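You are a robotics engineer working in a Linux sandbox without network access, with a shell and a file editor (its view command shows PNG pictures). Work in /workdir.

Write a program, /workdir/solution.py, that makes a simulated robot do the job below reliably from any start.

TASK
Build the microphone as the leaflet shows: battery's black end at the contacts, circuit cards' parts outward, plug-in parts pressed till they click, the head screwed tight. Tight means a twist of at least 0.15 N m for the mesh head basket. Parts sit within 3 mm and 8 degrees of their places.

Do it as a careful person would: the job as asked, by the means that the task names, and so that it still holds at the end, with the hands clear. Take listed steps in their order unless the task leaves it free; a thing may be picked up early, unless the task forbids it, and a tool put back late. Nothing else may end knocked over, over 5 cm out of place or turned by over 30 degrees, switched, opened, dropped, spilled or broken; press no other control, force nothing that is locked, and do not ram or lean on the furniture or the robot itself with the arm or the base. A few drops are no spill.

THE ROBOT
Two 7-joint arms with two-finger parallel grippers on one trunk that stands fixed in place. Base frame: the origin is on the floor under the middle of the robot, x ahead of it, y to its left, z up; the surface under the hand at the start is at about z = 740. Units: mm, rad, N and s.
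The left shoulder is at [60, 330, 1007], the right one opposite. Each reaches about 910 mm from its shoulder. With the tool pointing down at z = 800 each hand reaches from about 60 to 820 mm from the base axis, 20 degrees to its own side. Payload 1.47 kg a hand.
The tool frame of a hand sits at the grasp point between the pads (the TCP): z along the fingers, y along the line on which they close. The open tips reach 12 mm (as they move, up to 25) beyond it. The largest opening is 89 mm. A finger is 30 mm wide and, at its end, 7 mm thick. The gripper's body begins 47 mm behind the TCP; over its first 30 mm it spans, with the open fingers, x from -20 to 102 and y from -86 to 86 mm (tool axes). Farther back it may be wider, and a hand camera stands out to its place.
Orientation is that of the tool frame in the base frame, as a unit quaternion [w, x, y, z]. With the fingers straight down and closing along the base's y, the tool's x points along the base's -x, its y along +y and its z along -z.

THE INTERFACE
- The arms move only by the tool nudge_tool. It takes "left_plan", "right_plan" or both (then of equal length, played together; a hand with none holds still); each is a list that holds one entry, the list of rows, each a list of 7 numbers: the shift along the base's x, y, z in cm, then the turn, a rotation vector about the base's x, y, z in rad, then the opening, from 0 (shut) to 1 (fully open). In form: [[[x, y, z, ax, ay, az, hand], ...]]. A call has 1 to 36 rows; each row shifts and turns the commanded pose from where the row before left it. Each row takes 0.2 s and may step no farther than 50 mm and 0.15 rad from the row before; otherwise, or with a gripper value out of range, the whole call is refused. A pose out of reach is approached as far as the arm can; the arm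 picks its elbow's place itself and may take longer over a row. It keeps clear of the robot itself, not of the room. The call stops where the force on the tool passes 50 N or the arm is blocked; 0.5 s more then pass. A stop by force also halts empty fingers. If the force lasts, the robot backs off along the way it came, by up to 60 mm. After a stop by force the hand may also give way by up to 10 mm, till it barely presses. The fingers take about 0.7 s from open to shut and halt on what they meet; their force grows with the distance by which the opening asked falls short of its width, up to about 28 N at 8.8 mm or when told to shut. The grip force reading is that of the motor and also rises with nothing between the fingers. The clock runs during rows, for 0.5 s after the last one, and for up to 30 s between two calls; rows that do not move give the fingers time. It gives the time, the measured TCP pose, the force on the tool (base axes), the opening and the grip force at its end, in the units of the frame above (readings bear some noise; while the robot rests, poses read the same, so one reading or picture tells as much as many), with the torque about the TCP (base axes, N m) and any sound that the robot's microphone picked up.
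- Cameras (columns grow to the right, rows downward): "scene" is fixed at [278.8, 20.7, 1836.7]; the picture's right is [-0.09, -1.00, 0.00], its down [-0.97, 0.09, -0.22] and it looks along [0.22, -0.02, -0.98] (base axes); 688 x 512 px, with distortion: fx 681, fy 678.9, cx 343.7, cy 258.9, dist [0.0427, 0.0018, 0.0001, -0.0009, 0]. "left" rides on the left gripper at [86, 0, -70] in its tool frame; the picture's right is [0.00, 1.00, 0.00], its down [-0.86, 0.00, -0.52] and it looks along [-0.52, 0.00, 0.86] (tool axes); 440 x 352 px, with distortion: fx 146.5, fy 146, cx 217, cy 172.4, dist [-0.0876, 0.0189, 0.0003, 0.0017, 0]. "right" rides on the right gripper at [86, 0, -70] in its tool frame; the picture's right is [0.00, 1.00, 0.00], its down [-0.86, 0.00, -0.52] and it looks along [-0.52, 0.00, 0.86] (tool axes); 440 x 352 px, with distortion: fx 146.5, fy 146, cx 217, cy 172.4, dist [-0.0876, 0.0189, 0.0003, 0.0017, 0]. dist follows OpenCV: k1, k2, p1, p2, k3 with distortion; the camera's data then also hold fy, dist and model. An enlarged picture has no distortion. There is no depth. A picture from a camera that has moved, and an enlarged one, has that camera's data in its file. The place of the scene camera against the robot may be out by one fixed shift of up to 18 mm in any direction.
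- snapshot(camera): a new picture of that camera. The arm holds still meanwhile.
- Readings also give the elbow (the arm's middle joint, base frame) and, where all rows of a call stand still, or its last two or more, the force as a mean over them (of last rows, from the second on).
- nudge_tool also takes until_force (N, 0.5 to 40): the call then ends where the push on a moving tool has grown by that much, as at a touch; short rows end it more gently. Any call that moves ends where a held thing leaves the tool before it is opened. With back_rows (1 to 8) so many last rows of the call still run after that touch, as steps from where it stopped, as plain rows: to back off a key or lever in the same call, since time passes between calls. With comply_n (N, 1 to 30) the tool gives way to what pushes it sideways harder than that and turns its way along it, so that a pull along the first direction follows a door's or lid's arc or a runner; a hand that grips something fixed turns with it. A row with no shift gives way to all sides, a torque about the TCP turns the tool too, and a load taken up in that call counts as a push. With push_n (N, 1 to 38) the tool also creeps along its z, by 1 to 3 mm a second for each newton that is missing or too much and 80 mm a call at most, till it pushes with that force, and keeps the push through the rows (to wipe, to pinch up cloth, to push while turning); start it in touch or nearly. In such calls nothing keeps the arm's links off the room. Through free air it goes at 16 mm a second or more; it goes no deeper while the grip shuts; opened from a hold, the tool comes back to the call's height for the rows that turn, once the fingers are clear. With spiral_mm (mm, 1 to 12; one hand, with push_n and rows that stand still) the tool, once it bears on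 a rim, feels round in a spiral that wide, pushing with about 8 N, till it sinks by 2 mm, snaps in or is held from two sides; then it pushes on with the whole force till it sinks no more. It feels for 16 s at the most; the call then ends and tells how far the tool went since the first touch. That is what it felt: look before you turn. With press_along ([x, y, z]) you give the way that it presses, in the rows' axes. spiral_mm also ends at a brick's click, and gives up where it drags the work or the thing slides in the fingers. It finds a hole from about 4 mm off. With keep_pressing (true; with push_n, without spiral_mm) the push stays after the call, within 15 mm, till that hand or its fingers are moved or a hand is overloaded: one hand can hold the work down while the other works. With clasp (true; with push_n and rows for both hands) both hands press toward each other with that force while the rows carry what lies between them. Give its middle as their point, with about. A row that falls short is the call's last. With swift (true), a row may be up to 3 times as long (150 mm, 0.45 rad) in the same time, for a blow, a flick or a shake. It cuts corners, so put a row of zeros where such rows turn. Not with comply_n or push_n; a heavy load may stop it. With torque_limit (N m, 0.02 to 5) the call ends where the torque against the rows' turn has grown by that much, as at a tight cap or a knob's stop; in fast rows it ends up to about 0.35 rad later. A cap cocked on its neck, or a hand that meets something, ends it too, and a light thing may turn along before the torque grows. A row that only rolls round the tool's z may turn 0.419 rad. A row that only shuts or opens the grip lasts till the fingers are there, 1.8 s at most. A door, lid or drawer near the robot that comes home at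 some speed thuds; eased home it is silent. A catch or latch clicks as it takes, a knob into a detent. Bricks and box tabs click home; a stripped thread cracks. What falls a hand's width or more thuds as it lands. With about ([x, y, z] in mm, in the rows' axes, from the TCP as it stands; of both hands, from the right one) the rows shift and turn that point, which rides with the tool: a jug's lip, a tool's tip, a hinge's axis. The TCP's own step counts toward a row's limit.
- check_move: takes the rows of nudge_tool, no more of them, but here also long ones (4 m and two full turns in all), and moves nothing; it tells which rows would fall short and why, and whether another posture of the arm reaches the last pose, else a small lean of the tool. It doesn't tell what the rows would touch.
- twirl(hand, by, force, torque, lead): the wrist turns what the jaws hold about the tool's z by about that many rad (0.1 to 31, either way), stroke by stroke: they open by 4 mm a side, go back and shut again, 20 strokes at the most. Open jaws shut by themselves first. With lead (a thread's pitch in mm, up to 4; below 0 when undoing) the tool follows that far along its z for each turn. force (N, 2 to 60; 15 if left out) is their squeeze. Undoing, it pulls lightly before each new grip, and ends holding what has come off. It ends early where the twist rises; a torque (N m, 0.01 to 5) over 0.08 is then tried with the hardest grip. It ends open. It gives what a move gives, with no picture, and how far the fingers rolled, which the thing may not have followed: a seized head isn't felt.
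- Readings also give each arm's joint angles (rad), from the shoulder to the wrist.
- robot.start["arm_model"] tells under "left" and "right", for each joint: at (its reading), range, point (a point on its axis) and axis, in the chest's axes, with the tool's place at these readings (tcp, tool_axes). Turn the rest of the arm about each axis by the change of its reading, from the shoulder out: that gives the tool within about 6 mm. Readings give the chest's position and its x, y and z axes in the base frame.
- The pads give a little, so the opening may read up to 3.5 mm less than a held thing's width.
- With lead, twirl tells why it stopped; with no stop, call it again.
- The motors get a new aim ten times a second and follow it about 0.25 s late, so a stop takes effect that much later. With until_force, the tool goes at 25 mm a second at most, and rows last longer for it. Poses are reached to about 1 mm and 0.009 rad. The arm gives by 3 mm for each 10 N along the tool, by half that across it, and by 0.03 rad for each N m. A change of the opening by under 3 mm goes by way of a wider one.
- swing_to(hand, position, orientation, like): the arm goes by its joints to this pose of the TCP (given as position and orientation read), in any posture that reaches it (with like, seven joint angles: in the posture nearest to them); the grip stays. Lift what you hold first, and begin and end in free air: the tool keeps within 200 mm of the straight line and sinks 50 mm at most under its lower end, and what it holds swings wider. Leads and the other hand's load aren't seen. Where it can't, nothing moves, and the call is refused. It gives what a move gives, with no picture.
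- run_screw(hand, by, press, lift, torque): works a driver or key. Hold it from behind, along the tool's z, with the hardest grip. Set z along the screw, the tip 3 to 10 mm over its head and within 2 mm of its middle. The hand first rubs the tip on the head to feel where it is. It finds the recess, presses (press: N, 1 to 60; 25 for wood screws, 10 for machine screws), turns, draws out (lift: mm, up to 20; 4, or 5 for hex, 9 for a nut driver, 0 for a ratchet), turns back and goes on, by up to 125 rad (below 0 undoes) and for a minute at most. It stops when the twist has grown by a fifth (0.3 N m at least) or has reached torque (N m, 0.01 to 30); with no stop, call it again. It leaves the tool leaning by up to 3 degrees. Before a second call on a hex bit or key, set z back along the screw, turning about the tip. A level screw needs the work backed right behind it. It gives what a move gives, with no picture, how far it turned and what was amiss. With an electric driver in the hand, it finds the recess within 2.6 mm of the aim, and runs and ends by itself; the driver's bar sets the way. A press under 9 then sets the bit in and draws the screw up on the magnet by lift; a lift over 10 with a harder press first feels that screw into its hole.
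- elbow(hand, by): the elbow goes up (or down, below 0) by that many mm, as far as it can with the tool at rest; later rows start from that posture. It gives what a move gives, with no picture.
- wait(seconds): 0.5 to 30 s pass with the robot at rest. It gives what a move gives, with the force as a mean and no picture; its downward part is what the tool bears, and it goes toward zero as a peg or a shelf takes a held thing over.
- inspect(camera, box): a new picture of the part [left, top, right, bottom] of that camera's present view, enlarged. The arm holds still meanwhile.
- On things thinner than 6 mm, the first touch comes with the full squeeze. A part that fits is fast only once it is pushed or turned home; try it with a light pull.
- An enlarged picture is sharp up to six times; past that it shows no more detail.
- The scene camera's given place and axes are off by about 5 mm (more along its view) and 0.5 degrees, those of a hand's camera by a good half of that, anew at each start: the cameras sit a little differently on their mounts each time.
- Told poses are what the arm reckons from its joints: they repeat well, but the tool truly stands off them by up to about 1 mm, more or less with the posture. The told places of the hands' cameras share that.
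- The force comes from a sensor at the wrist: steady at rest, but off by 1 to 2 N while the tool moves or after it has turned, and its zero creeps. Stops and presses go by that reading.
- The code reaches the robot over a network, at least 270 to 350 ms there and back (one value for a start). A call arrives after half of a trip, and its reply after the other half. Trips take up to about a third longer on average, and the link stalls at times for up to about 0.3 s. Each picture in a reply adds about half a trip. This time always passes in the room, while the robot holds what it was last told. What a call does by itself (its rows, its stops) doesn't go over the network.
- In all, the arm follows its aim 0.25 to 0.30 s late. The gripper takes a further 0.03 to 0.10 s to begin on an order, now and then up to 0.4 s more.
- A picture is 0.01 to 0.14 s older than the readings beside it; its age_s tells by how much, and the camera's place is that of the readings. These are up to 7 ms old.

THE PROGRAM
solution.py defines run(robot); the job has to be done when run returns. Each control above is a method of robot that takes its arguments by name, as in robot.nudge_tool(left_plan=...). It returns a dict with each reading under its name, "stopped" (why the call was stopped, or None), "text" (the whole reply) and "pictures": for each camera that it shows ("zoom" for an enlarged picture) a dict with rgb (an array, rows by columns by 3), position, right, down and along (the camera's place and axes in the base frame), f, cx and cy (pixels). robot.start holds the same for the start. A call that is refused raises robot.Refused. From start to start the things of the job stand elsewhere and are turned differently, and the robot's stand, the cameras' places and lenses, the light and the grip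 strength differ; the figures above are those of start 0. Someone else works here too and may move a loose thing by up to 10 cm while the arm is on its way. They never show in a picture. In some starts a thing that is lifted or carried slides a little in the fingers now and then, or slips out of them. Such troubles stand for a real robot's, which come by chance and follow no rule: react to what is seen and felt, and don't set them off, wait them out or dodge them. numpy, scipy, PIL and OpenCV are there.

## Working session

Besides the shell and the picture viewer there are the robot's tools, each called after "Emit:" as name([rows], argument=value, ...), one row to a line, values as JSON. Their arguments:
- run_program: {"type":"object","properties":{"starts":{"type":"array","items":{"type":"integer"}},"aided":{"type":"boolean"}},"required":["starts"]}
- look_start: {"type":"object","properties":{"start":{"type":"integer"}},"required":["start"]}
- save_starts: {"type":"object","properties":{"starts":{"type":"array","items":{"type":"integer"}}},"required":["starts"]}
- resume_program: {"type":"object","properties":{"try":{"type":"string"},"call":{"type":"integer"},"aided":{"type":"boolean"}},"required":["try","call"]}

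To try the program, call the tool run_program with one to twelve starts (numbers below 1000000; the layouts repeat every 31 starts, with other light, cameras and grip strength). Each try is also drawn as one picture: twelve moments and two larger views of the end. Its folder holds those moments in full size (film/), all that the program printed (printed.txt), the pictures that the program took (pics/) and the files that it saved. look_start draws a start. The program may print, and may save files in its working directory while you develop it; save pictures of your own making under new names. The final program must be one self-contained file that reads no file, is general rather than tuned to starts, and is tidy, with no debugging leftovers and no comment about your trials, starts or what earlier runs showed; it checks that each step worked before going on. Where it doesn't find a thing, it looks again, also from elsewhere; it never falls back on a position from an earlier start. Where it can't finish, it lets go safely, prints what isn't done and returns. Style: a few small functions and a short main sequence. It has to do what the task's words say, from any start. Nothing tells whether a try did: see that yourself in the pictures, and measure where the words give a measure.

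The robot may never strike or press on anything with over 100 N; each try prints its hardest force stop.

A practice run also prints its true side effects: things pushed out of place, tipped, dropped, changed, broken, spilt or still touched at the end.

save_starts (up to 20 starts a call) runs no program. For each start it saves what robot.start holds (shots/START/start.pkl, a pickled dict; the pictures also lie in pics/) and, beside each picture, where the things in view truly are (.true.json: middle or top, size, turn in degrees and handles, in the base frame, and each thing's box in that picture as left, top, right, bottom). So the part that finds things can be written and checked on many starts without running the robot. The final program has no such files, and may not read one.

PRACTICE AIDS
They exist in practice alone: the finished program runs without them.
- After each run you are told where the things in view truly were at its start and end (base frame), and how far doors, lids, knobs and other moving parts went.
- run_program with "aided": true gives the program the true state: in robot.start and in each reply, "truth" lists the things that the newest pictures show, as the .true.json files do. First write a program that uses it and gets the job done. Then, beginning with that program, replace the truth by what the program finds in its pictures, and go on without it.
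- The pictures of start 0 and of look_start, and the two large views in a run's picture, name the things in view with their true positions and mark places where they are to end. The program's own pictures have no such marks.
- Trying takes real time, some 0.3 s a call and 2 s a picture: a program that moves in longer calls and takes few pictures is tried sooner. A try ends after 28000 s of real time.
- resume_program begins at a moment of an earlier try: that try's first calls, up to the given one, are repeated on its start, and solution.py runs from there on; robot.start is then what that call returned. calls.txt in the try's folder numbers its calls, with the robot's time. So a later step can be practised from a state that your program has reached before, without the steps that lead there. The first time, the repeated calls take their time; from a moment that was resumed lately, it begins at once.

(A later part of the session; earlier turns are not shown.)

View /workdir/view/a.png

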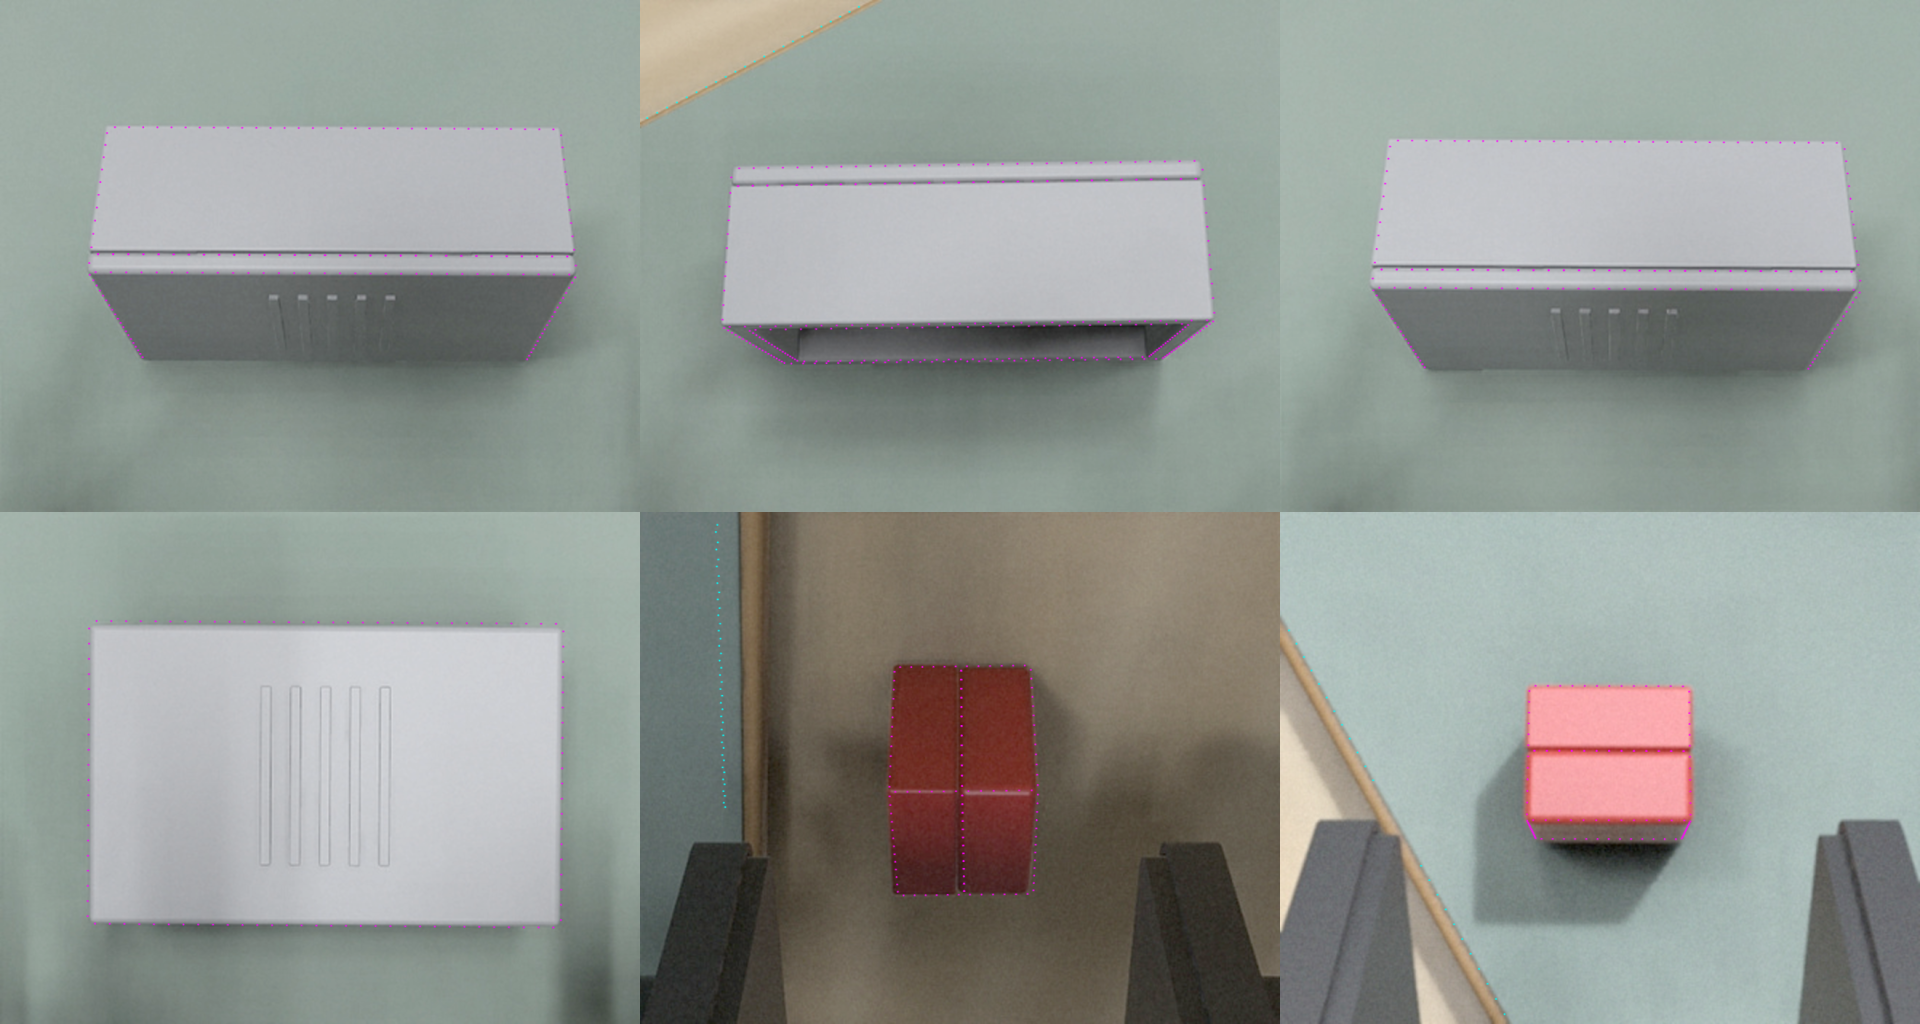

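```bash
cd /workdir && wc -l src/* && cat build.sh && cat dev/exp2.py && cat src/a_geometry.py src/b_shapes.py
```

```text
   243 src/a_geometry.py
   188 src/b_shapes.py
   187 src/c_fit.py
   308 src/d_find.py
   132 src/e_arm.py
   306 src/f_hand.py
   227 src/g_plan.py
   218 src/h_bench.py
   578 src/i_job.py
  2387 total
#!/bin/bash
# build.sh FILE... : sources, the recorder and the given development files make solution.py; without files, the final program
cd /workdir
if [ $# -gt 0 ]; then cat src/*.py dev/rec.py "$@" > solution.py; else cat src/*.py | grep -v '#DEV' > solution.py; fi
python3 -m py_compile solution.py
def press_test(bench,step):
    seat=bench.base.pose@step.seat; s=SHAPES[step.kind]; top=s.size[2]
    off={'battery':(0,-2),'card':(0,0),'brass ring':(0,-30),'rubber ring':(0,-25),'tube':(0,-28)}[step.kind]
    space=bench.space(); tools=np.array([seat@pose((*off,top+tip(0)+25))@turn(Z,y)@turn(Y,l)@DOWN for y in (90,270,0,180)[2*(step.kind!='battery'):] for l in (0,)])
    opts=[(h,*reach_costs(h,space,tools,10)) for h in bench.hands]
    h,c,j=min(opts,key=lambda o:o[1].min()); k=c.argmin()
    if not np.isfinite(c[k]): return log('PRESS none')
    bench.use(h); h.travel(space,shifted(tools[k],10*Z),j[k]); h.grip(0); h.heard=''
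    h.line(shifted(h.aim,-42*Z),4,until_force=3); z0=h.pose[2,3]; out=[]
    for f in (8,16,25,4): h.push(f); out.append((f,round(h.pose[2,3]-z0,1),h.heard))
    log('PRESS',step.kind,'touch at %.1f'%(z0-tip(0)-seat[2,3]-top),out); h.line(shifted(h.aim,40*Z)); h.view(seat[None,:3,3],50); log('   after',truthrel(step.kind,step.seat))
def run(robot):
    robot=Rec(robot); done=0
    try:
        if RESUME: bench,first=load_state(robot,RESUME)
        else:
            START[0]={k:v for k,v in robot.start.items() if k!='truth'}; bench,first=Bench(robot),0
            persist(bench,prepare)
        for k,step in list(enumerate(STEPS))[first:UPTO]:
            save_state(bench,k); build(bench,step); done=k+1
            if PRESS and step.kind in('battery','card','brass ring') and robot.start['left_position'][0]*10%2<1.5:
                try: press_test(bench,step)
                except Setback as e: log('PRESS failed',e)
        persist(bench,withdraw)
    except Exception as e: log(traceback.format_exc()[-1500:]); print('FAILED',repr(e)[:200])
    print('done',done,'calls',CALLS[0],'sim',SIMT[0],'real',round(time.time()-T0),'cpu',round(time.process_time()),'MB',resource.getrusage(0).ru_maxrss//1000)
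RESUME=None; UPTO=15; PRESS=False
"""Builds the studio microphone kit in the leaflet's order.

The parts are found by fitting their shapes to the pictures, picked with the grip that has most
room, and set in by feel. Lengths are in mm; a pose is a 4 x 4 matrix in the robot's base frame.
"""
import os; os.environ["OMP_NUM_THREADS"] = os.environ["OPENBLAS_NUM_THREADS"] = "1" #DEV
import contextlib
import copy
import functools
import itertools
from collections import namedtuple

import cv2
import numpy as np
from scipy.linalg import block_diag
from scipy.optimize import linprog
from scipy.spatial import ConvexHull, cKDTree
from scipy.spatial.transform import Rotation

X, Y, Z = np.eye(3)


# ---------------------------------------------------------------- poses

def pose(position=(0, 0, 0), rotation=None):
    T = np.eye(4)
    T[:3, 3] = position
    if rotation is not None:
        T[:3, :3] = rotation
    return T


def turn(axis, degrees):
    return pose(rotation=Rotation.from_rotvec(np.radians(degrees) * np.asarray(axis, float)).as_matrix())


def inverse(T):
    return pose(-T[:3, :3].T @ T[:3, 3], T[:3, :3].T)


def place(T, points):
    return np.asarray(points) @ T[:3, :3].T + T[:3, 3]


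def shifted(T, shift):
    return pose(T[:3, 3] + shift, T[:3, :3])


def nudged(T, step, pivot=(0, 0, 0)):
    """T moved by step (a shift and a rotation vector, in the outer frame) about its own point pivot."""
    R = Rotation.from_rotvec(step[3:]).as_matrix()
    centre = place(T, pivot)
    return pose(centre + step[:3] - R @ centre, R) @ T


def difference(A, B, pivot=(0, 0, 0)):
    """The step that nudges A to B."""
    return np.r_[place(B, pivot) - place(A, pivot), Rotation.from_matrix(B[:3, :3] @ A[:3, :3].T).as_rotvec()]


def norm(v):
    return np.linalg.norm(v, axis=-1)


def unit(v):
    return v / np.maximum(norm(v), 1e-9)[..., None]


def angle(a, b):
    return np.degrees(np.arccos(np.clip(unit(np.asarray(a, float)) @ unit(np.asarray(b, float)), -1, 1)))


def heading(v):
    return np.degrees(np.arctan2(v[1], v[0]))


def backed(T, distance):
    return T @ pose(-distance * Z)


# ---------------------------------------------------------------- shapes

def box(width, depth, z0, z1, x=0.0, y=0.0, tip=0.0):
    """Corners of a box; tip chamfers its lower end."""
    levels = [(z0, tip), (z0 + tip, 0), (z1, 0)] if tip else [(z0, 0), (z1, 0)]
    return np.array([(x + a * (width / 2 - cut), y + b * (depth / 2 - cut), z)
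                     for z, cut in levels for a in (-1, 1) for b in (-1, 1)])


def lathe(*profile, x=0.0, y=0.0, sides=40):
    """Corners of a round body with these (diameter, height) rings."""
    a = np.arange(sides) * 2 * np.pi / sides
    return np.vstack([np.c_[x + d / 2 * np.cos(a), y + d / 2 * np.sin(a), np.full(sides, z)] for d, z in profile])


def drum(diameter, z0, z1, x=0.0, y=0.0):
    return lathe((diameter, z0), (diameter, z1), x=x, y=y, sides=40 if diameter > 12 else 16)


def bore(diameter, z0, z1, lower=0.0, upper=0.0):
    """A round hole with a chamfer of these sizes at its lower and upper end."""
    rings = [(diameter + 2 * lower, z0), (diameter, z0 + lower), (diameter, z1 - upper), (diameter + 2 * upper, z1)]
    return [lathe(a, b) for a, b in zip(rings, rings[1:]) if b[1] > a[1]]


def wheel(diameter, y0, y1, z, x=0.0):
    """Corners of a drum whose axis runs along y."""
    return drum(diameter, y0, y1, x, z)[:, [0, 2, 1]]


class Hull:
    """A convex body, given by its corners."""

    def __init__(self, corners):
        self.hull = ConvexHull(corners)
        self.planes = np.unique(self.hull.equations.round(5), axis=0)

    def depth(self, points):
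        """How far the points lie inside; below zero outside."""
        return -(points @ self.planes[:, :3].T + self.planes[:, 3]).max(axis=1)

    def cut(self, starts, ways):
        """Where rays enter and leave; a ray that misses leaves before it enters."""
        slope = ways @ self.planes[:, :3].T
        slope[np.abs(slope) < 1e-9] = 1e-9
        t = -(starts @ self.planes[:, :3].T + self.planes[:, 3]) / slope
        return np.where(slope < 0, t, -np.inf).max(axis=1), np.where(slope > 0, t, np.inf).min(axis=1)

    def edges(self, step):
        """Rows of point, direction, the normals to both sides and the length stood for."""
        hull, rows = self.hull, []
        for i, (facet, neighbours) in enumerate(zip(hull.simplices, hull.neighbors)):
            for k, j in enumerate(neighbours):
                first, second = hull.equations[i, :3], hull.equations[j, :3]
                if j > i and first @ second < 0.9999:
                    a, b = hull.points[np.delete(facet, k)]
                    n = max(1, round(norm(b - a) / step))
                    rows += [np.r_[a + (b - a) * (m + 0.5) / n, unit(b - a), first, second, norm(b - a) / n]
                             for m in range(n)]
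        return np.array(rows)

    def skin(self, step):
        """Rows of point and normal, spread evenly over the surface."""
        a, b, c = self.hull.points[self.hull.simplices].transpose(1, 0, 2)
        areas = np.cumsum(norm(np.cross(b - a, c - a)) / 2)
        facet = np.searchsorted(areas, np.arange(step ** 2 / 2, areas[-1], step ** 2))
        count = np.arange(len(facet))[:, None]
        s, t = np.sqrt(count * 0.7548777 % 1), count * 0.5698403 % 1
        return np.c_[a[facet] + s * (b - a)[facet] + s * t * (c - b)[facet], self.hull.equations[facet, :3]]


class Piece:
    """A convex body of one paint, less some convex holes."""

    def __init__(self, paint, corners, *holes):
        self.paint, self.corners = paint, corners
        self.body, self.holes = Hull(corners), [Hull(hole) for hole in holes]
        self.centre = (corners.min(axis=0) + corners.max(axis=0)) / 2
        self.radius = norm(corners - self.centre).max()

    def moved(self, T):
        return Piece(self.paint, place(T, self.corners), *[place(T, hole.hull.points) for hole in self.holes])

    def holds(self, points):
        inside = self.body.depth(points) > 0
        for hole in self.holes:
            inside &= hole.depth(points) < -0.01
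        return inside

    def blocks(self, starts, ways):
        """Which rays meet this piece."""
        hit = np.zeros(len(starts), bool)
        near = np.flatnonzero(norm(np.cross(self.centre - starts, ways)) < self.radius)
        enter, leave = self.body.cut(starts[near], ways[near])
        enter = np.maximum(enter, 0.3)
        gaps = [hole.cut(starts[near], ways[near]) for hole in self.holes]
        for first, last in gaps + gaps[::-1]:
            enter = np.where((first < enter + 0.1) & (last > enter), last, enter)
        hit[near] = leave > enter + 0.1
        return hit

    def edges(self, step):
        """The body's edges, the holes' mouths and the lines where two holes join."""
        rows = [self.body.edges(step)]
        for k, hole in enumerate(self.holes):
            rows[0] = rows[0][hole.depth(rows[0][:, :3]) < -0.01]
            rim = hole.edges(step)
            depth = -(rim[:, :3] @ self.body.planes[:, :3].T + self.body.planes[:, 3])
            mouth = (np.sum(np.abs(depth) < 0.01, axis=1) == 1) & (depth.min(axis=1) > -0.01)
            joint = np.abs(self.holes[k - 1].depth(rim[:, :3])) < (0.01 if k else 0)
            rim[:, 6:9] = np.where(mouth[:, None], self.body.planes[depth.argmin(axis=1), :3], -rim[:, 6:9] - rim[:, 9:12])
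            rim[:, 9:12] = 0
            rows.append(rim[mouth | joint])
        return np.vstack(rows)

    def skin(self, step):
        rows = np.vstack([self.body.skin(step)] + [hole.skin(step) * [1, 1, 1, -1, -1, -1] for hole in self.holes])
        return rows[self.holds(rows[:, :3] - 0.05 * rows[:, 3:])]


class Shape:
    """A rigid thing made of pieces, with points on its edges and on its surface."""

    def __init__(self, *pieces):
        self.pieces = pieces
        self.corners = np.vstack([piece.corners for piece in pieces])
        low, high = self.corners.min(axis=0), self.corners.max(axis=0)
        self.centre, self.size = (low + high) / 2, high - low
        self.radius = norm(self.corners - self.centre).max()
        self.step = float(np.clip(self.radius / 11, 1.3, 4.0))
        edges = [piece.edges(min(self.step, 2.0)) for piece in pieces]
        for k, earlier in enumerate(edges):
            for later in edges[k + 1:]:
                later[cKDTree(earlier[:, :3]).query(later[:, :3])[0] < 0.8, 12] *= 0.3
        self.edges = np.vstack(edges)
        skins = [piece.skin(self.step) for piece in pieces]
        skin = np.vstack(skins)
        bare = ~np.any([piece.holds(skin[:, :3] + 0.05 * skin[:, 3:]) for piece in pieces], axis=0)
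        self.skin = skin[bare]
        self.points = np.vstack([self.skin[:, :3], self.edges[:, :3]])
        self.paints = np.repeat([piece.paint for piece in pieces], [len(rows) for rows in skins])[bare]

    def hides(self, points, eye):
        ways = unit(eye - points)
        return np.any([piece.blocks(points, ways) for piece in self.pieces], axis=0)

    def outline(self, eye):
        """The rows of the edge points that show from eye: creases and the silhouette."""
        rows = self.edges
        way = eye - rows[:, :3]
        first, second = np.sum(rows[:, 6:9] * way, axis=1) > 0, np.sum(rows[:, 9:12] * way, axis=1) > 0
        crease = np.sum(rows[:, 6:9] * rows[:, 9:12], axis=1) < 0.75
        rows = rows[(first != second) | (crease & first)]
        return rows[~self.hides(rows[:, :3], eye)]

    def face(self, eye):
        """The rows of the surface points that show from eye, their paints and the areas that they show."""
        slant = np.sum(self.skin[:, 3:] * unit(eye - self.skin[:, :3]), axis=1)
        seen = np.flatnonzero(slant > 0.05)
        seen = seen[~self.hides(self.skin[seen, :3], eye)]
        return self.skin[seen], self.paints[seen], slant[seen] * self.step ** 2


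# ---------------------------------------------------------------- the kit

def rounded(width, depth, radius, z0, z1):
    return np.vstack([lathe((2 * radius, z0), (2 * radius, z1), x=a * (width / 2 - radius), y=b * (depth / 2 - radius),
                            sides=16) for a in (-1, 1) for b in (-1, 1)])


def cell_block(*levels):
    """Corners of a length of the battery, from pairs of a place along it and how much narrower it is there."""
    return np.vstack([rounded(26.4 - cut, 16.9 - cut, 2.2 - cut / 2, y, y)[:, [0, 2, 1]] + 8.45 * Z for y, cut in levels])


TABLE = 740.0
TOP = 24.0  # height of the desk base's top face
MAT = np.array([845.0, 325.5, 9.0])
MAT_RIM = 2.3  # how far the board under the mat stands out

SHAPES = {
    "base": Shape(
        Piece("slate", rounded(199.3, 169.3, 18, 1, TOP)),
        Piece("steel", drum(25.9, TOP, TOP + 14, y=40), box(16.7, 8.6, TOP, TOP + 14, y=40)),
        Piece("steel", box(23.6, 16.7, TOP, TOP + 14, y=-45), box(12.8, 6.7, TOP, TOP + 14, y=-45)),
        Piece("grey", np.vstack([box(8, 8, TOP, TOP + 6.5, 66, 5), box(5.4, 5.4, TOP, TOP + 9, 66, 5)])),
        Piece("steel", lathe((5.9, TOP), (5.9, TOP + 12), (3.7, TOP + 15), x=66, y=-48, sides=16)),
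        Piece("steel", lathe((11.6, TOP), (11.6, TOP + 1.8), x=66, y=-48, sides=6)),
        Piece("slate", box(33.4, 16.4, TOP, TOP + 12, -66, -4.65), box(27.6, 13.5, TOP, TOP + 12, -66, -6.1)),
        Piece("slate", box(33.4, 16.4, TOP, TOP + 12, -66, -45.35), box(27.6, 13.5, TOP, TOP + 12, -66, -43.9))),
    "battery": Shape(
        Piece("yellow", cell_block((-24.3, 2.4), (-23.6, 0.8), (-22.2, 0), (9.3, 0))),
        Piece("black", cell_block((9.3, 0), (18.2, 0), (19.7, 1.4))),
        Piece("steel", wheel(7.8, 19.7, 24.2, 8.3, -6.4)),
        Piece("steel", wheel(6.2, 19.7, 24.2, 8.3, 6.4))),
    "rubber ring": Shape(Piece("red", drum(43.3, 0, 13), *bore(27, 0, 13, 1.5, 1.5))),
    "mute cap": Shape(Piece("red", box(17.5, 17.5, 0, 7.2), box(8.5, 8.5, 0, 7.2)), Piece("red", box(17.5, 17.5, 7.2, 14.7))),
    "gain knob": Shape(Piece("steel", lathe((25.3, 0), (25.3, 12), (24.2, 16.6), (22.5, 17.7)), drum(7.5, 0, 12))),
    "battery cover": Shape(Piece("grey", box(40.6, 63.6, 0, 19), box(35, 58.2, 0, 19)), Piece("grey", box(40.6, 63.6, 19, 21.5))),
    "frame": Shape(
        Piece("steel", box(16, 8, 0, 12, tip=2)),
        Piece("steel", lathe((36, 12), (46.8, 24.2), (48, 32.2))),
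        Piece("steel", lathe((41.2, 32.2), (41.2, 36.6), (37, 38.3))),
        *[Piece("gold", box(7.1, 15.9, 38.3, 104, x=14.7 * side), box(3, 2.7, 38.3, 104, 12.65 * side, 4.2),
                box(3, 2.7, 38.3, 104, 12.65 * side, -4.2)) for side in (-1, 1)],
        *[Piece("steel", lathe((3.5, 104), (3.5, 110), (1.6, 112), x=16.45 * side, sides=12)) for side in (-1, 1)]),
    "card": Shape(
        Piece("green", box(27.7, 1.9, 0, 62)),
        Piece("blue", drum(5.4, 20, 32, 5.7, -3.8)),
        Piece("red", box(9, 4.9, 20, 31, -3.1, -3.4)),
        Piece("black", box(14, 2, 37, 43, y=-1.95))),
    "tube": Shape(Piece("teal", drum(47.9, 0, 72), *bore(42, 0, 72, 1.2, 1.2))),
    "deck": Shape(
        Piece("steel", drum(51.7, 0, 4), drum(4.3, 0, 4, 16.45), drum(4.3, 0, 4, -16.45)),
        Piece("steel", drum(43.1, 4, 18.8), drum(39, 4, 18.8)),
        Piece("steel", box(18.5, 13.7, 4, 13), box(10.7, 6.7, 4, 13))),
    "saddle": Shape(
        Piece("black", box(10, 6, 0, 8, tip=1.8)),
        Piece("black", box(17.7, 12.9, 8, 24.9), box(8.7, 4.7, 17, 24.9))),
    "capsule": Shape(
        Piece("gold", box(8, 4, 0, 6.9, tip=1.3)),
        Piece("gold", box(13.8, 8.9, 6.9, 11.5)),
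        Piece("steel", wheel(29.7, -4.5, 4.5, 25.1)),
        Piece("gold", wheel(22.9, -4.7, 4.7, 25.1))),
    "brass ring": Shape(Piece("gold", drum(51.5, 0, 7.9), *bore(44.6, 0, 7.9, 1.2, 1.2))),
    "basket": Shape(
        Piece("steel", drum(51.4, 0, 11.9), *bore(44.8, 0, 11.9, 1.4)),
        Piece("mesh", drum(50.2, 11.9, 56.8), drum(44.8, 11.9, 56.8)),
        Piece("steel", lathe((50.2, 56.8), (49, 60.5), (46.3, 64), (39.4, 68), (28, 71), (10, 72.7)))),
    "pop filter": Shape(
        Piece("black", box(12, 6, 0, 12, tip=1.8)),
        Piece("black", box(19.2, 13.4, 12, 44)),
        Piece("black", drum(7.5, 44, 109)),
        Piece("black", wheel(89.7, -4.9, 4.9, 153), wheel(77.4, -4.9, -1, 153), wheel(77.4, 1, 4.9, 153))),
    "mat": Shape(Piece("mat", box(*MAT[:2], -1, 0))),
    "holders": Shape(
        *[Piece("wood", box(41.8, 16, 0, 13.7, x, 105), box(29, 3, 0, 13.7, x, 105)) for x in (-260, -335)],
        Piece("wood", box(40, 40, 0, 13.7, -175, 100), box(17, 9, 0, 13.7, -175, 100)),
        Piece("wood", box(25.6, 21.6, 0, 9, -375, 0), box(11, 7, 0, 9, -375, 0)),
        Piece("wood", box(25.6, 21.6, 0, 8.6, -330, -90), box(9, 5, 0, 8.6, -330, -90)),
        Piece("wood", drum(50, 0, 12, 185, 5)), Piece("wood", drum(40, 12, 18.5, 185, 5)),
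        Piece("wood", box(40, 34, 0, 13.7, 320, 65), box(13, 7, 0, 13.7, 320, 65))),
    "leaflet": Shape(Piece("paper", place(turn(X, -20), box(420, 3, 0, 297))), Piece("paper", box(420, 190, 0, 1, y=100))),
}
MAT_WITH_HOLDERS = Shape(*SHAPES["mat"].pieces, *SHAPES["holders"].pieces)


class Setback(Exception):
    """A step did not work out."""


class Thing:
    def __init__(self, kind, T=None):
        self.kind, self.shape, self.pose = kind, SHAPES[kind], T
        self.quality, self.examined, self.not_at = 0.0, False, []

    @property
    def centre(self):
        return place(self.pose, self.shape.centre)

    @property
    def corners(self):
        return place(self.pose, self.shape.corners)


class Floor:
    """What things rest on: the table and the mat and, if its pose is given, the desk base and the holders."""

    def __init__(self, mat, base=None):
        self.mat, self.slabs = mat, [(mat, MAT + 2 * MAT_RIM)]
        blocks = [(mat, piece) for piece in SHAPES["holders"].pieces] + [(base, SHAPES["base"].pieces[0])]
        for T, piece in blocks if base is not None else ():
            size = np.ptp(piece.corners, axis=0)
            self.slabs.append((T @ pose(piece.centre + size[2] / 2 * Z), size))

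    def height(self, points, margin=0.0):
        """The height under these points, with all slabs widened by margin."""
        z = self.mat[2, 3] - MAT[2]
        for T, size in self.slabs:
            x, y, above = np.moveaxis(place(inverse(T), points), -1, 0)
            z = np.where((np.abs(x) < size[0] / 2 + margin) & (np.abs(y) < size[1] / 2 + margin), points[..., 2] - above, z)
        return z


# A pinch: a frame in the part whose x is the closing line, the width there, and the patch that the
# pads may hold (from, to along the frame's y; from, to along its z).
Pinch = namedtuple("Pinch", "frame width across heights")
# A part: how many turns about its axis look alike (0 if round), its weight in N, the height of its
# centre of mass, and its pinches.
Part = namedtuple("Part", "turns weight middle pinches")
FRONT, SIDE = np.eye(4), turn(Z, 90)


def all_round(width, heights, step):
    return [Pinch(turn(Z, degrees), width, (0, 0), heights) for degrees in range(0, 180, step)]


def endwise(length, across, along):
    return Pinch(pose(length / 2 * Z) @ turn(Y, 90), length, across, along)


PARTS = {
    "base": Part(1, 8.0, 12, []),
    "battery": Part(1, 0.5, 8, [Pinch(FRONT, 26.4, (-23, 19), (1, 15.5)), Pinch(SIDE, 48.7, (-9, 9), (5, 12)),
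                                endwise(16.6, (-23, 19), (-12, 12))]),
    "rubber ring": Part(0, 0.15, 6.5, [Pinch(FRONT, 43.7, (0, 0), (0, 13))]),
    "mute cap": Part(4, 0.05, 8, [Pinch(FRONT, 17.8, (-8, 8), (0, 14.5)), endwise(14.8, (-8, 8), (-8, 8))]),
    "gain knob": Part(0, 0.2, 9, [Pinch(FRONT, 25.3, (0, 0), (0, 12))]),
    "battery cover": Part(2, 0.2, 14, [Pinch(FRONT, 40.6, (-31, 31), (0, 21)), Pinch(SIDE, 63.6, (-20, 20), (0, 21))]),
    "frame": Part(2, 1.2, 38, [Pinch(SIDE, 16, (-18, 18), (40, 104)), Pinch(FRONT, 36.5, (-8, 8), (40, 104)),
                               *all_round(48, (24.2, 32.2), 20)]),
    "card": Part(1, 0.1, 30, [Pinch(SIDE, 2, (-14, 14), (50, 62)), Pinch(FRONT, 27.8, (-1, 1), (14, 62)),
                              Pinch(pose(0.4 * X), 16.1, (-5, -2), (20, 31))]),
    "tube": Part(0, 1.0, 36, [Pinch(FRONT, 48, (0, 0), (0, 72))]),
    "deck": Part(2, 0.6, 6, [*all_round(43, (5, 18.5), 15), *all_round(51.8, (0, 4), 45)]),
    "saddle": Part(2, 0.05, 15, [Pinch(SIDE, 13, (-8.5, 8.5), (8, 25)), Pinch(FRONT, 17.8, (-6, 6), (8, 25)),
                                 endwise(25, (-3, 3), (-4, 4))]),
    "capsule": Part(2, 0.2, 23, [Pinch(SIDE, 9.8, (-10, 10), (16, 36)), endwise(40, (-2, 2), (-2, 2)),
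                                 *[Pinch(pose(25.1 * Z) @ turn(Y, a), 29.9, (-4.5, 4.5), (0, 0)) for a in (0, 20, 40)]]),
    "brass ring": Part(0, 0.4, 4, [Pinch(FRONT, 51.6, (0, 0), (0, 8))]),
    "basket": Part(0, 0.6, 36, [Pinch(FRONT, 50.8, (0, 0), (13, 58))]),
    "pop filter": Part(2, 0.4, 115, [Pinch(SIDE, 10, (-10, 10), (190, 197)), Pinch(SIDE, 14, (-9, 9), (12, 44)),
                                     Pinch(FRONT, 20, (-6, 6), (12, 44)), *all_round(7.6, (46, 106), 20)]),
}
REVERSIBLE = ("rubber ring", "tube", "brass ring")

# Where parts stand in their holders, on the mat.
HELD = [("card", pose((-260, 105.3, 0)) @ turn(X, 2)), ("card", pose((-335, 105.3, 0)) @ turn(X, 2)),
        ("brass ring", pose((185, 5, 12))), ("pop filter", pose((320, 65, 2)))]

# A step of the leaflet: the part, its place on the base, how far above that it first touches, how
# far above it the fingers may let go (the least first), and whether it clicks.
Step = namedtuple("Step", "kind seat entry drops clicks")

STEPS = [
    Step("battery", pose((-66, -25.3, TOP)), 12, (6, 8), False),
    Step("rubber ring", pose((0, 40, TOP)), 14, (0,), False),
    Step("mute cap", pose((66, 5, TOP + 2)), 7, (0,), True),
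    Step("gain knob", pose((66, -48, TOP + 3)), 12, (0,), True),
    Step("battery cover", pose((-66, -25, TOP)), 12, (0,), True),
    Step("frame", pose((0, 40, 26)), 12, (0,), True),
    Step("card", pose((0, 35.8, 64.3)), 66, (22, 34, 46), False),
    Step("card", pose((0, 44.2, 64.3)) @ turn(Z, 180), 66, (22, 34, 46), False),
    Step("tube", pose((0, 40, 58.2)), 76, (0,), False),
    Step("deck", pose((0, 40, 130)), 8, (0,), True),
    Step("saddle", pose((0, 40, 136)), 8, (0,), True),
    Step("capsule", pose((0, 40, 154)), 7, (0,), True),
    Step("brass ring", pose((0, 40, 134)), 15, (2,), False),
    Step("basket", pose((0, 40, 142)), 7, (7,), False),
    Step("pop filter", pose((0, -45, 26)), 12, (0,), True),
]
```

```bash
cd /workdir && cat src/c_fit.py
```

```text
# ---------------------------------------------------------------- fitting shapes to pictures

SIZE_WEIGHT = 1 / 0.2 ** 2  # rounded edges make a shape look smaller or larger by about 0.2 mm


class View:
    """A picture without distortion, and the pose of the camera that took it."""

    def __init__(self, rgb, camera, f, centre, tool, opening):
        self.rgb, self.camera, self.f, self.centre = rgb, camera, f, np.asarray(centre, float)
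        self.tool, self.opening = tool, opening
        self.blockers = [(hand_shape(round(opening)), tool)]
        smooth = cv2.GaussianBlur(rgb.astype(np.float32), (0, 0), 1.0)
        vivid = 2 * smooth - smooth.mean(axis=2, keepdims=True)
        self.slopes = [cv2.Sobel(vivid, cv2.CV_32F, *d, ksize=1) / 2 for d in ((1, 0), (0, 1))]
        grain = np.percentile(norm(self.slopes[0][::3, ::3]), 30)
        self.faint = 0.5 + 1.5 * float(grain) + 0.012 * norm(cv2.blur(smooth, (7, 7)))

    @property
    def eye(self):
        return self.camera[:3, 3]

    def unblocked(self, count):
        """The same view with only so many of its blockers: the hand is the first, its load the second."""
        view = copy.copy(self)
        view.blockers = self.blockers[:count]
        return view

    def project(self, points):
        local = place(inverse(self.camera), points)
        return self.centre + self.f * local[..., :2] / np.maximum(local[..., 2:], 1.0)

    def scale(self, point):
        """Pixels per mm at this point."""
        return self.f / max((point - self.eye) @ self.camera[:3, 2], 1.0)

    def on_level(self, pixels, z):
        """The points at height z that show at these pixels."""
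        flat = (np.asarray(pixels, float) - self.centre) / self.f
        ways = np.concatenate([flat, np.ones_like(flat[..., :1])], axis=-1) @ self.camera[:3, :3].T
        return self.eye + ways * ((z - self.eye[2]) / ways[..., 2])[..., None]

    def mask(self, corners, margin=0.0):
        """The pixels that a convex body with these corners covers, widened by margin mm."""
        canvas = np.zeros(self.rgb.shape[:2], np.uint8)
        corners = corners[(corners - self.eye) @ self.camera[:3, 2] > 5]
        if len(corners):
            outline = cv2.convexHull(self.project(corners).round().astype(np.int32))
            cv2.fillConvexPoly(canvas, outline, 1)
            cv2.polylines(canvas, [outline], True, 1, int(2 * margin * min(self.scale(corners.mean(axis=0)), 10)) + 1)
        return canvas > 0

    def shows(self, points, others=()):
        """Which points lie in the picture, hidden neither by the hand nor by the others (shape, pose)."""
        uv = self.project(points)
        seen = np.all((uv > 2) & (uv < np.array(self.rgb.shape[1::-1]) - 3), axis=1)
        for shape, T in [*self.blockers, *others]:
            centre = place(T, shape.centre)
            near = seen & (norm(np.cross(centre - points, unit(self.eye - points))) < shape.radius)
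            if near.any():
                seen[near] = ~shape.hides(place(inverse(T), points[near]), place(inverse(T), self.eye))
        return seen

    def outline(self, shape, T, others=()):
        """The edge points of a shape that show: places, pixels, normals in the picture and lengths in mm."""
        rows = shape.outline(place(inverse(T), self.eye))
        rows = rows[self.shows(place(T, rows[:, :3]), others)]
        points = place(T, rows[:, :3])
        uv = self.project(points)
        along = (self.project(place(T, rows[:, :3] + 0.1 * rows[:, 3:6])) - uv) / 0.1
        lengths = rows[:, 12] * norm(along) / self.scale(place(T, shape.centre))
        return points, uv, unit(along)[:, ::-1] * [1, -1], lengths

    def edges_near(self, uv, normals, reach):
        """For each pixel the offsets of the four clearest edges along its normal, and their clarity (0 to 1)."""
        steps = np.arange(-reach - 1, reach + 2)
        along = normals[:, ::-1] * [-1, 1]
        slope_x = slope_y = 0
        for aside in (-1.5, 0, 1.5):
            grid = ((uv + aside * along)[:, None] + steps[:, None] * normals[:, None]).astype(np.float32)
            slope_x = slope_x + cv2.remap(self.slopes[0], grid, None, cv2.INTER_LINEAR) / 3
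            slope_y = slope_y + cv2.remap(self.slopes[1], grid, None, cv2.INTER_LINEAR) / 3
        across = norm(slope_x * normals[:, :1, None] + slope_y * normals[:, 1:, None])
        askew = norm(slope_x * along[:, :1, None] + slope_y * along[:, 1:, None])
        before, here, after = across[:, :-2], across[:, 1:-1], across[:, 2:]
        strength = np.maximum(here - askew[:, 1:-1], 0) * ((here >= before) & (here > after))
        strength /= cv2.remap(self.faint, grid, None, cv2.INTER_NEAREST, borderMode=cv2.BORDER_REPLICATE)[:, 1:-1]
        offsets = steps[1:-1] + np.clip((before - after) / np.minimum(2 * (before + after - 2 * here), -1e-6), -1, 1)
        best = np.argsort(-strength, axis=1)[:, :4]
        strength = np.take_along_axis(strength, best, 1)
        return np.take_along_axis(offsets, best, 1), strength ** 2 / (strength ** 2 + 1)


def trust(shift, tilt, axes=np.eye(3), pivot=(0, 0, 0)):
    """Weights for a pose known to so many mm along, and degrees about, axes through pivot (from the centre)."""
    weights, lever = np.zeros((6, 6)), np.eye(6)
    lever[:3, 3:] = np.cross(np.eye(3), pivot).T
    weights[:3, :3] = axes @ np.diag(np.ones(3) / np.square(shift)) @ axes.T
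    weights[3:, 3:] = axes @ np.diag(np.ones(3) / np.square(np.radians(tilt))) @ axes.T
    return lever.T @ weights @ lever


def match_edges(view, shape, T, others, reach):
    """Edges within reach (mm) of a shape's outline: offsets in mm, clarities, lengths, and how the
    outline shifts with a step of the shape, with its size and with a step of the camera in the tool's axes."""
    points, uv, normals, lengths = view.outline(shape, T, others)
    if not len(points):
        return np.zeros((0, 4)), np.zeros((0, 4)), lengths, np.zeros((0, 13))
    centre, R, tool_axes = place(T, shape.centre), view.camera[:3, :3], view.tool[:3, :3]
    scale = view.scale(centre)
    offsets, clarity = view.edges_near(uv, normals, int(max(3, reach * scale)))
    flat = (uv - view.centre) / view.f
    way = np.c_[normals, -np.sum(normals * flat, axis=1)] @ R.T
    way *= (view.f / scale / ((points - view.eye) @ R[:, 2]))[:, None]
    slopes = np.c_[way, np.cross(points - centre, way), np.sum((points - centre) * way, axis=1) / shape.radius,
                   -way @ tool_axes, -np.cross(points - view.eye, way) @ tool_axes]
    return offsets / scale, clarity, lengths, slopes


def solve_step(matches, spreads, weights, pull):
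    """The step that brings the outlines onto their edges, against a prior that pulls toward a step."""
    offsets, clarity, lengths, slopes = (np.concatenate(part) for part in zip(*matches))
    slopes, step = slopes[:, :len(pull)], np.zeros(len(pull))
    for spread in spreads:
        belief = clarity * np.exp(-0.5 * ((offsets - (slopes @ step)[:, None]) / spread) ** 2)
        belief *= (0.1 * lengths / (belief.sum(axis=1) + 0.15))[:, None] / max(spread, 0.3) ** 2
        step = np.linalg.solve(slopes.T @ (belief.sum(axis=1)[:, None] * slopes) + weights,
                               slopes.T @ (belief * offsets).sum(axis=1) + weights @ pull)
    return step


def edge_stages(views, point, reach):
    """Pairs of search reach and spreads, from coarse to as fine as the pictures allow."""
    finest = max(0.22, 0.7 / max(view.scale(point) for view in views))
    widths = [w for w in (8.0, 4.0, 2.0, 1.0) if 2.5 * finest < w <= max(reach, 1.0)]
    return [(w * 1.5, np.geomspace(w / 2, w / 4, 6)) for w in widths] + [(4 * finest, [finest] * 6)]


def fit(shape, T, views, weights, others=(), reach=4.0, anchor=None):
    """The pose near T in which the shape's outline lies on the edges of the views."""
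    anchor = T if anchor is None else anchor
    for width, spreads in edge_stages(views, place(T, shape.centre), reach):
        matches = [match_edges(view, shape, T, others, width) for view in views]
        pull = np.r_[difference(T, anchor, shape.centre), 0]
        T = nudged(T, solve_step(matches, spreads, block_diag(weights, SIZE_WEIGHT), pull)[:6], shape.centre)
    return T


def support(shape, T, views, others=()):
    """The share of the outline that lies on edges, and the length of the outline that shows."""
    found = total = 0.0
    for view in views:
        spread = max(0.35, 0.8 / view.scale(place(T, shape.centre)))
        offsets, clarity, lengths, _ = match_edges(view, shape, T, others, 2.5 * spread)
        found += lengths @ (clarity * np.exp(-0.5 * (offsets / spread) ** 2)).max(axis=1, initial=0)
        total += lengths.sum()
    return found / max(total, 1.0), total


def fit_mount(shape, T, views, fingers):
    """The shape's pose, and the step (in the tool's axes) that corrects the camera that took all these views.

    The fingers are seen too, and the arm's told pose may be off a little in each view.
    """
    anchor, given, count = T, [view.camera for view in views], len(views)
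    steps = np.zeros((count + 1, 6))
    weights = block_diag(trust(20, (0.4, 0.4, 5)), SIZE_WEIGHT, trust(3, 0.35), *[trust(0.5, 0.05)] * count)
    coarse, fine = edge_stages(views, T[:3, 3], 8.0), edge_stages(views, T[:3, 3], 2.0)
    for stage, (width, spreads) in enumerate(coarse + fine):
        matches = []
        for k, view in enumerate(views):
            *found, slopes = match_edges(view, shape, T, (), width)
            matches.append((*found, np.c_[slopes, np.kron(np.eye(count)[k], slopes[:, 7:])]))
            if stage >= len(coarse):
                bare = view.unblocked(0)
                bare.camera = remounted(given[k], view.tool, steps[0])
                *found, slopes = match_edges(bare, fingers, view.tool, (), width)
                matches.append((*found, np.c_[slopes * (np.arange(13) > 6), np.zeros((len(slopes), 6 * count))]))
        step = solve_step(matches, spreads, weights, np.r_[difference(T, anchor, shape.centre), 0, -steps.ravel()])
        T, steps = nudged(T, step[:6], shape.centre), steps + step[7:].reshape(-1, 6)
        for view, camera, own in zip(views, given, steps[1:]):
            view.camera = remounted(camera, view.tool, steps[0] + own)
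    return T, steps[0]


def remounted(camera, tool, step):
    return tool @ nudged(inverse(tool) @ camera, step)
```

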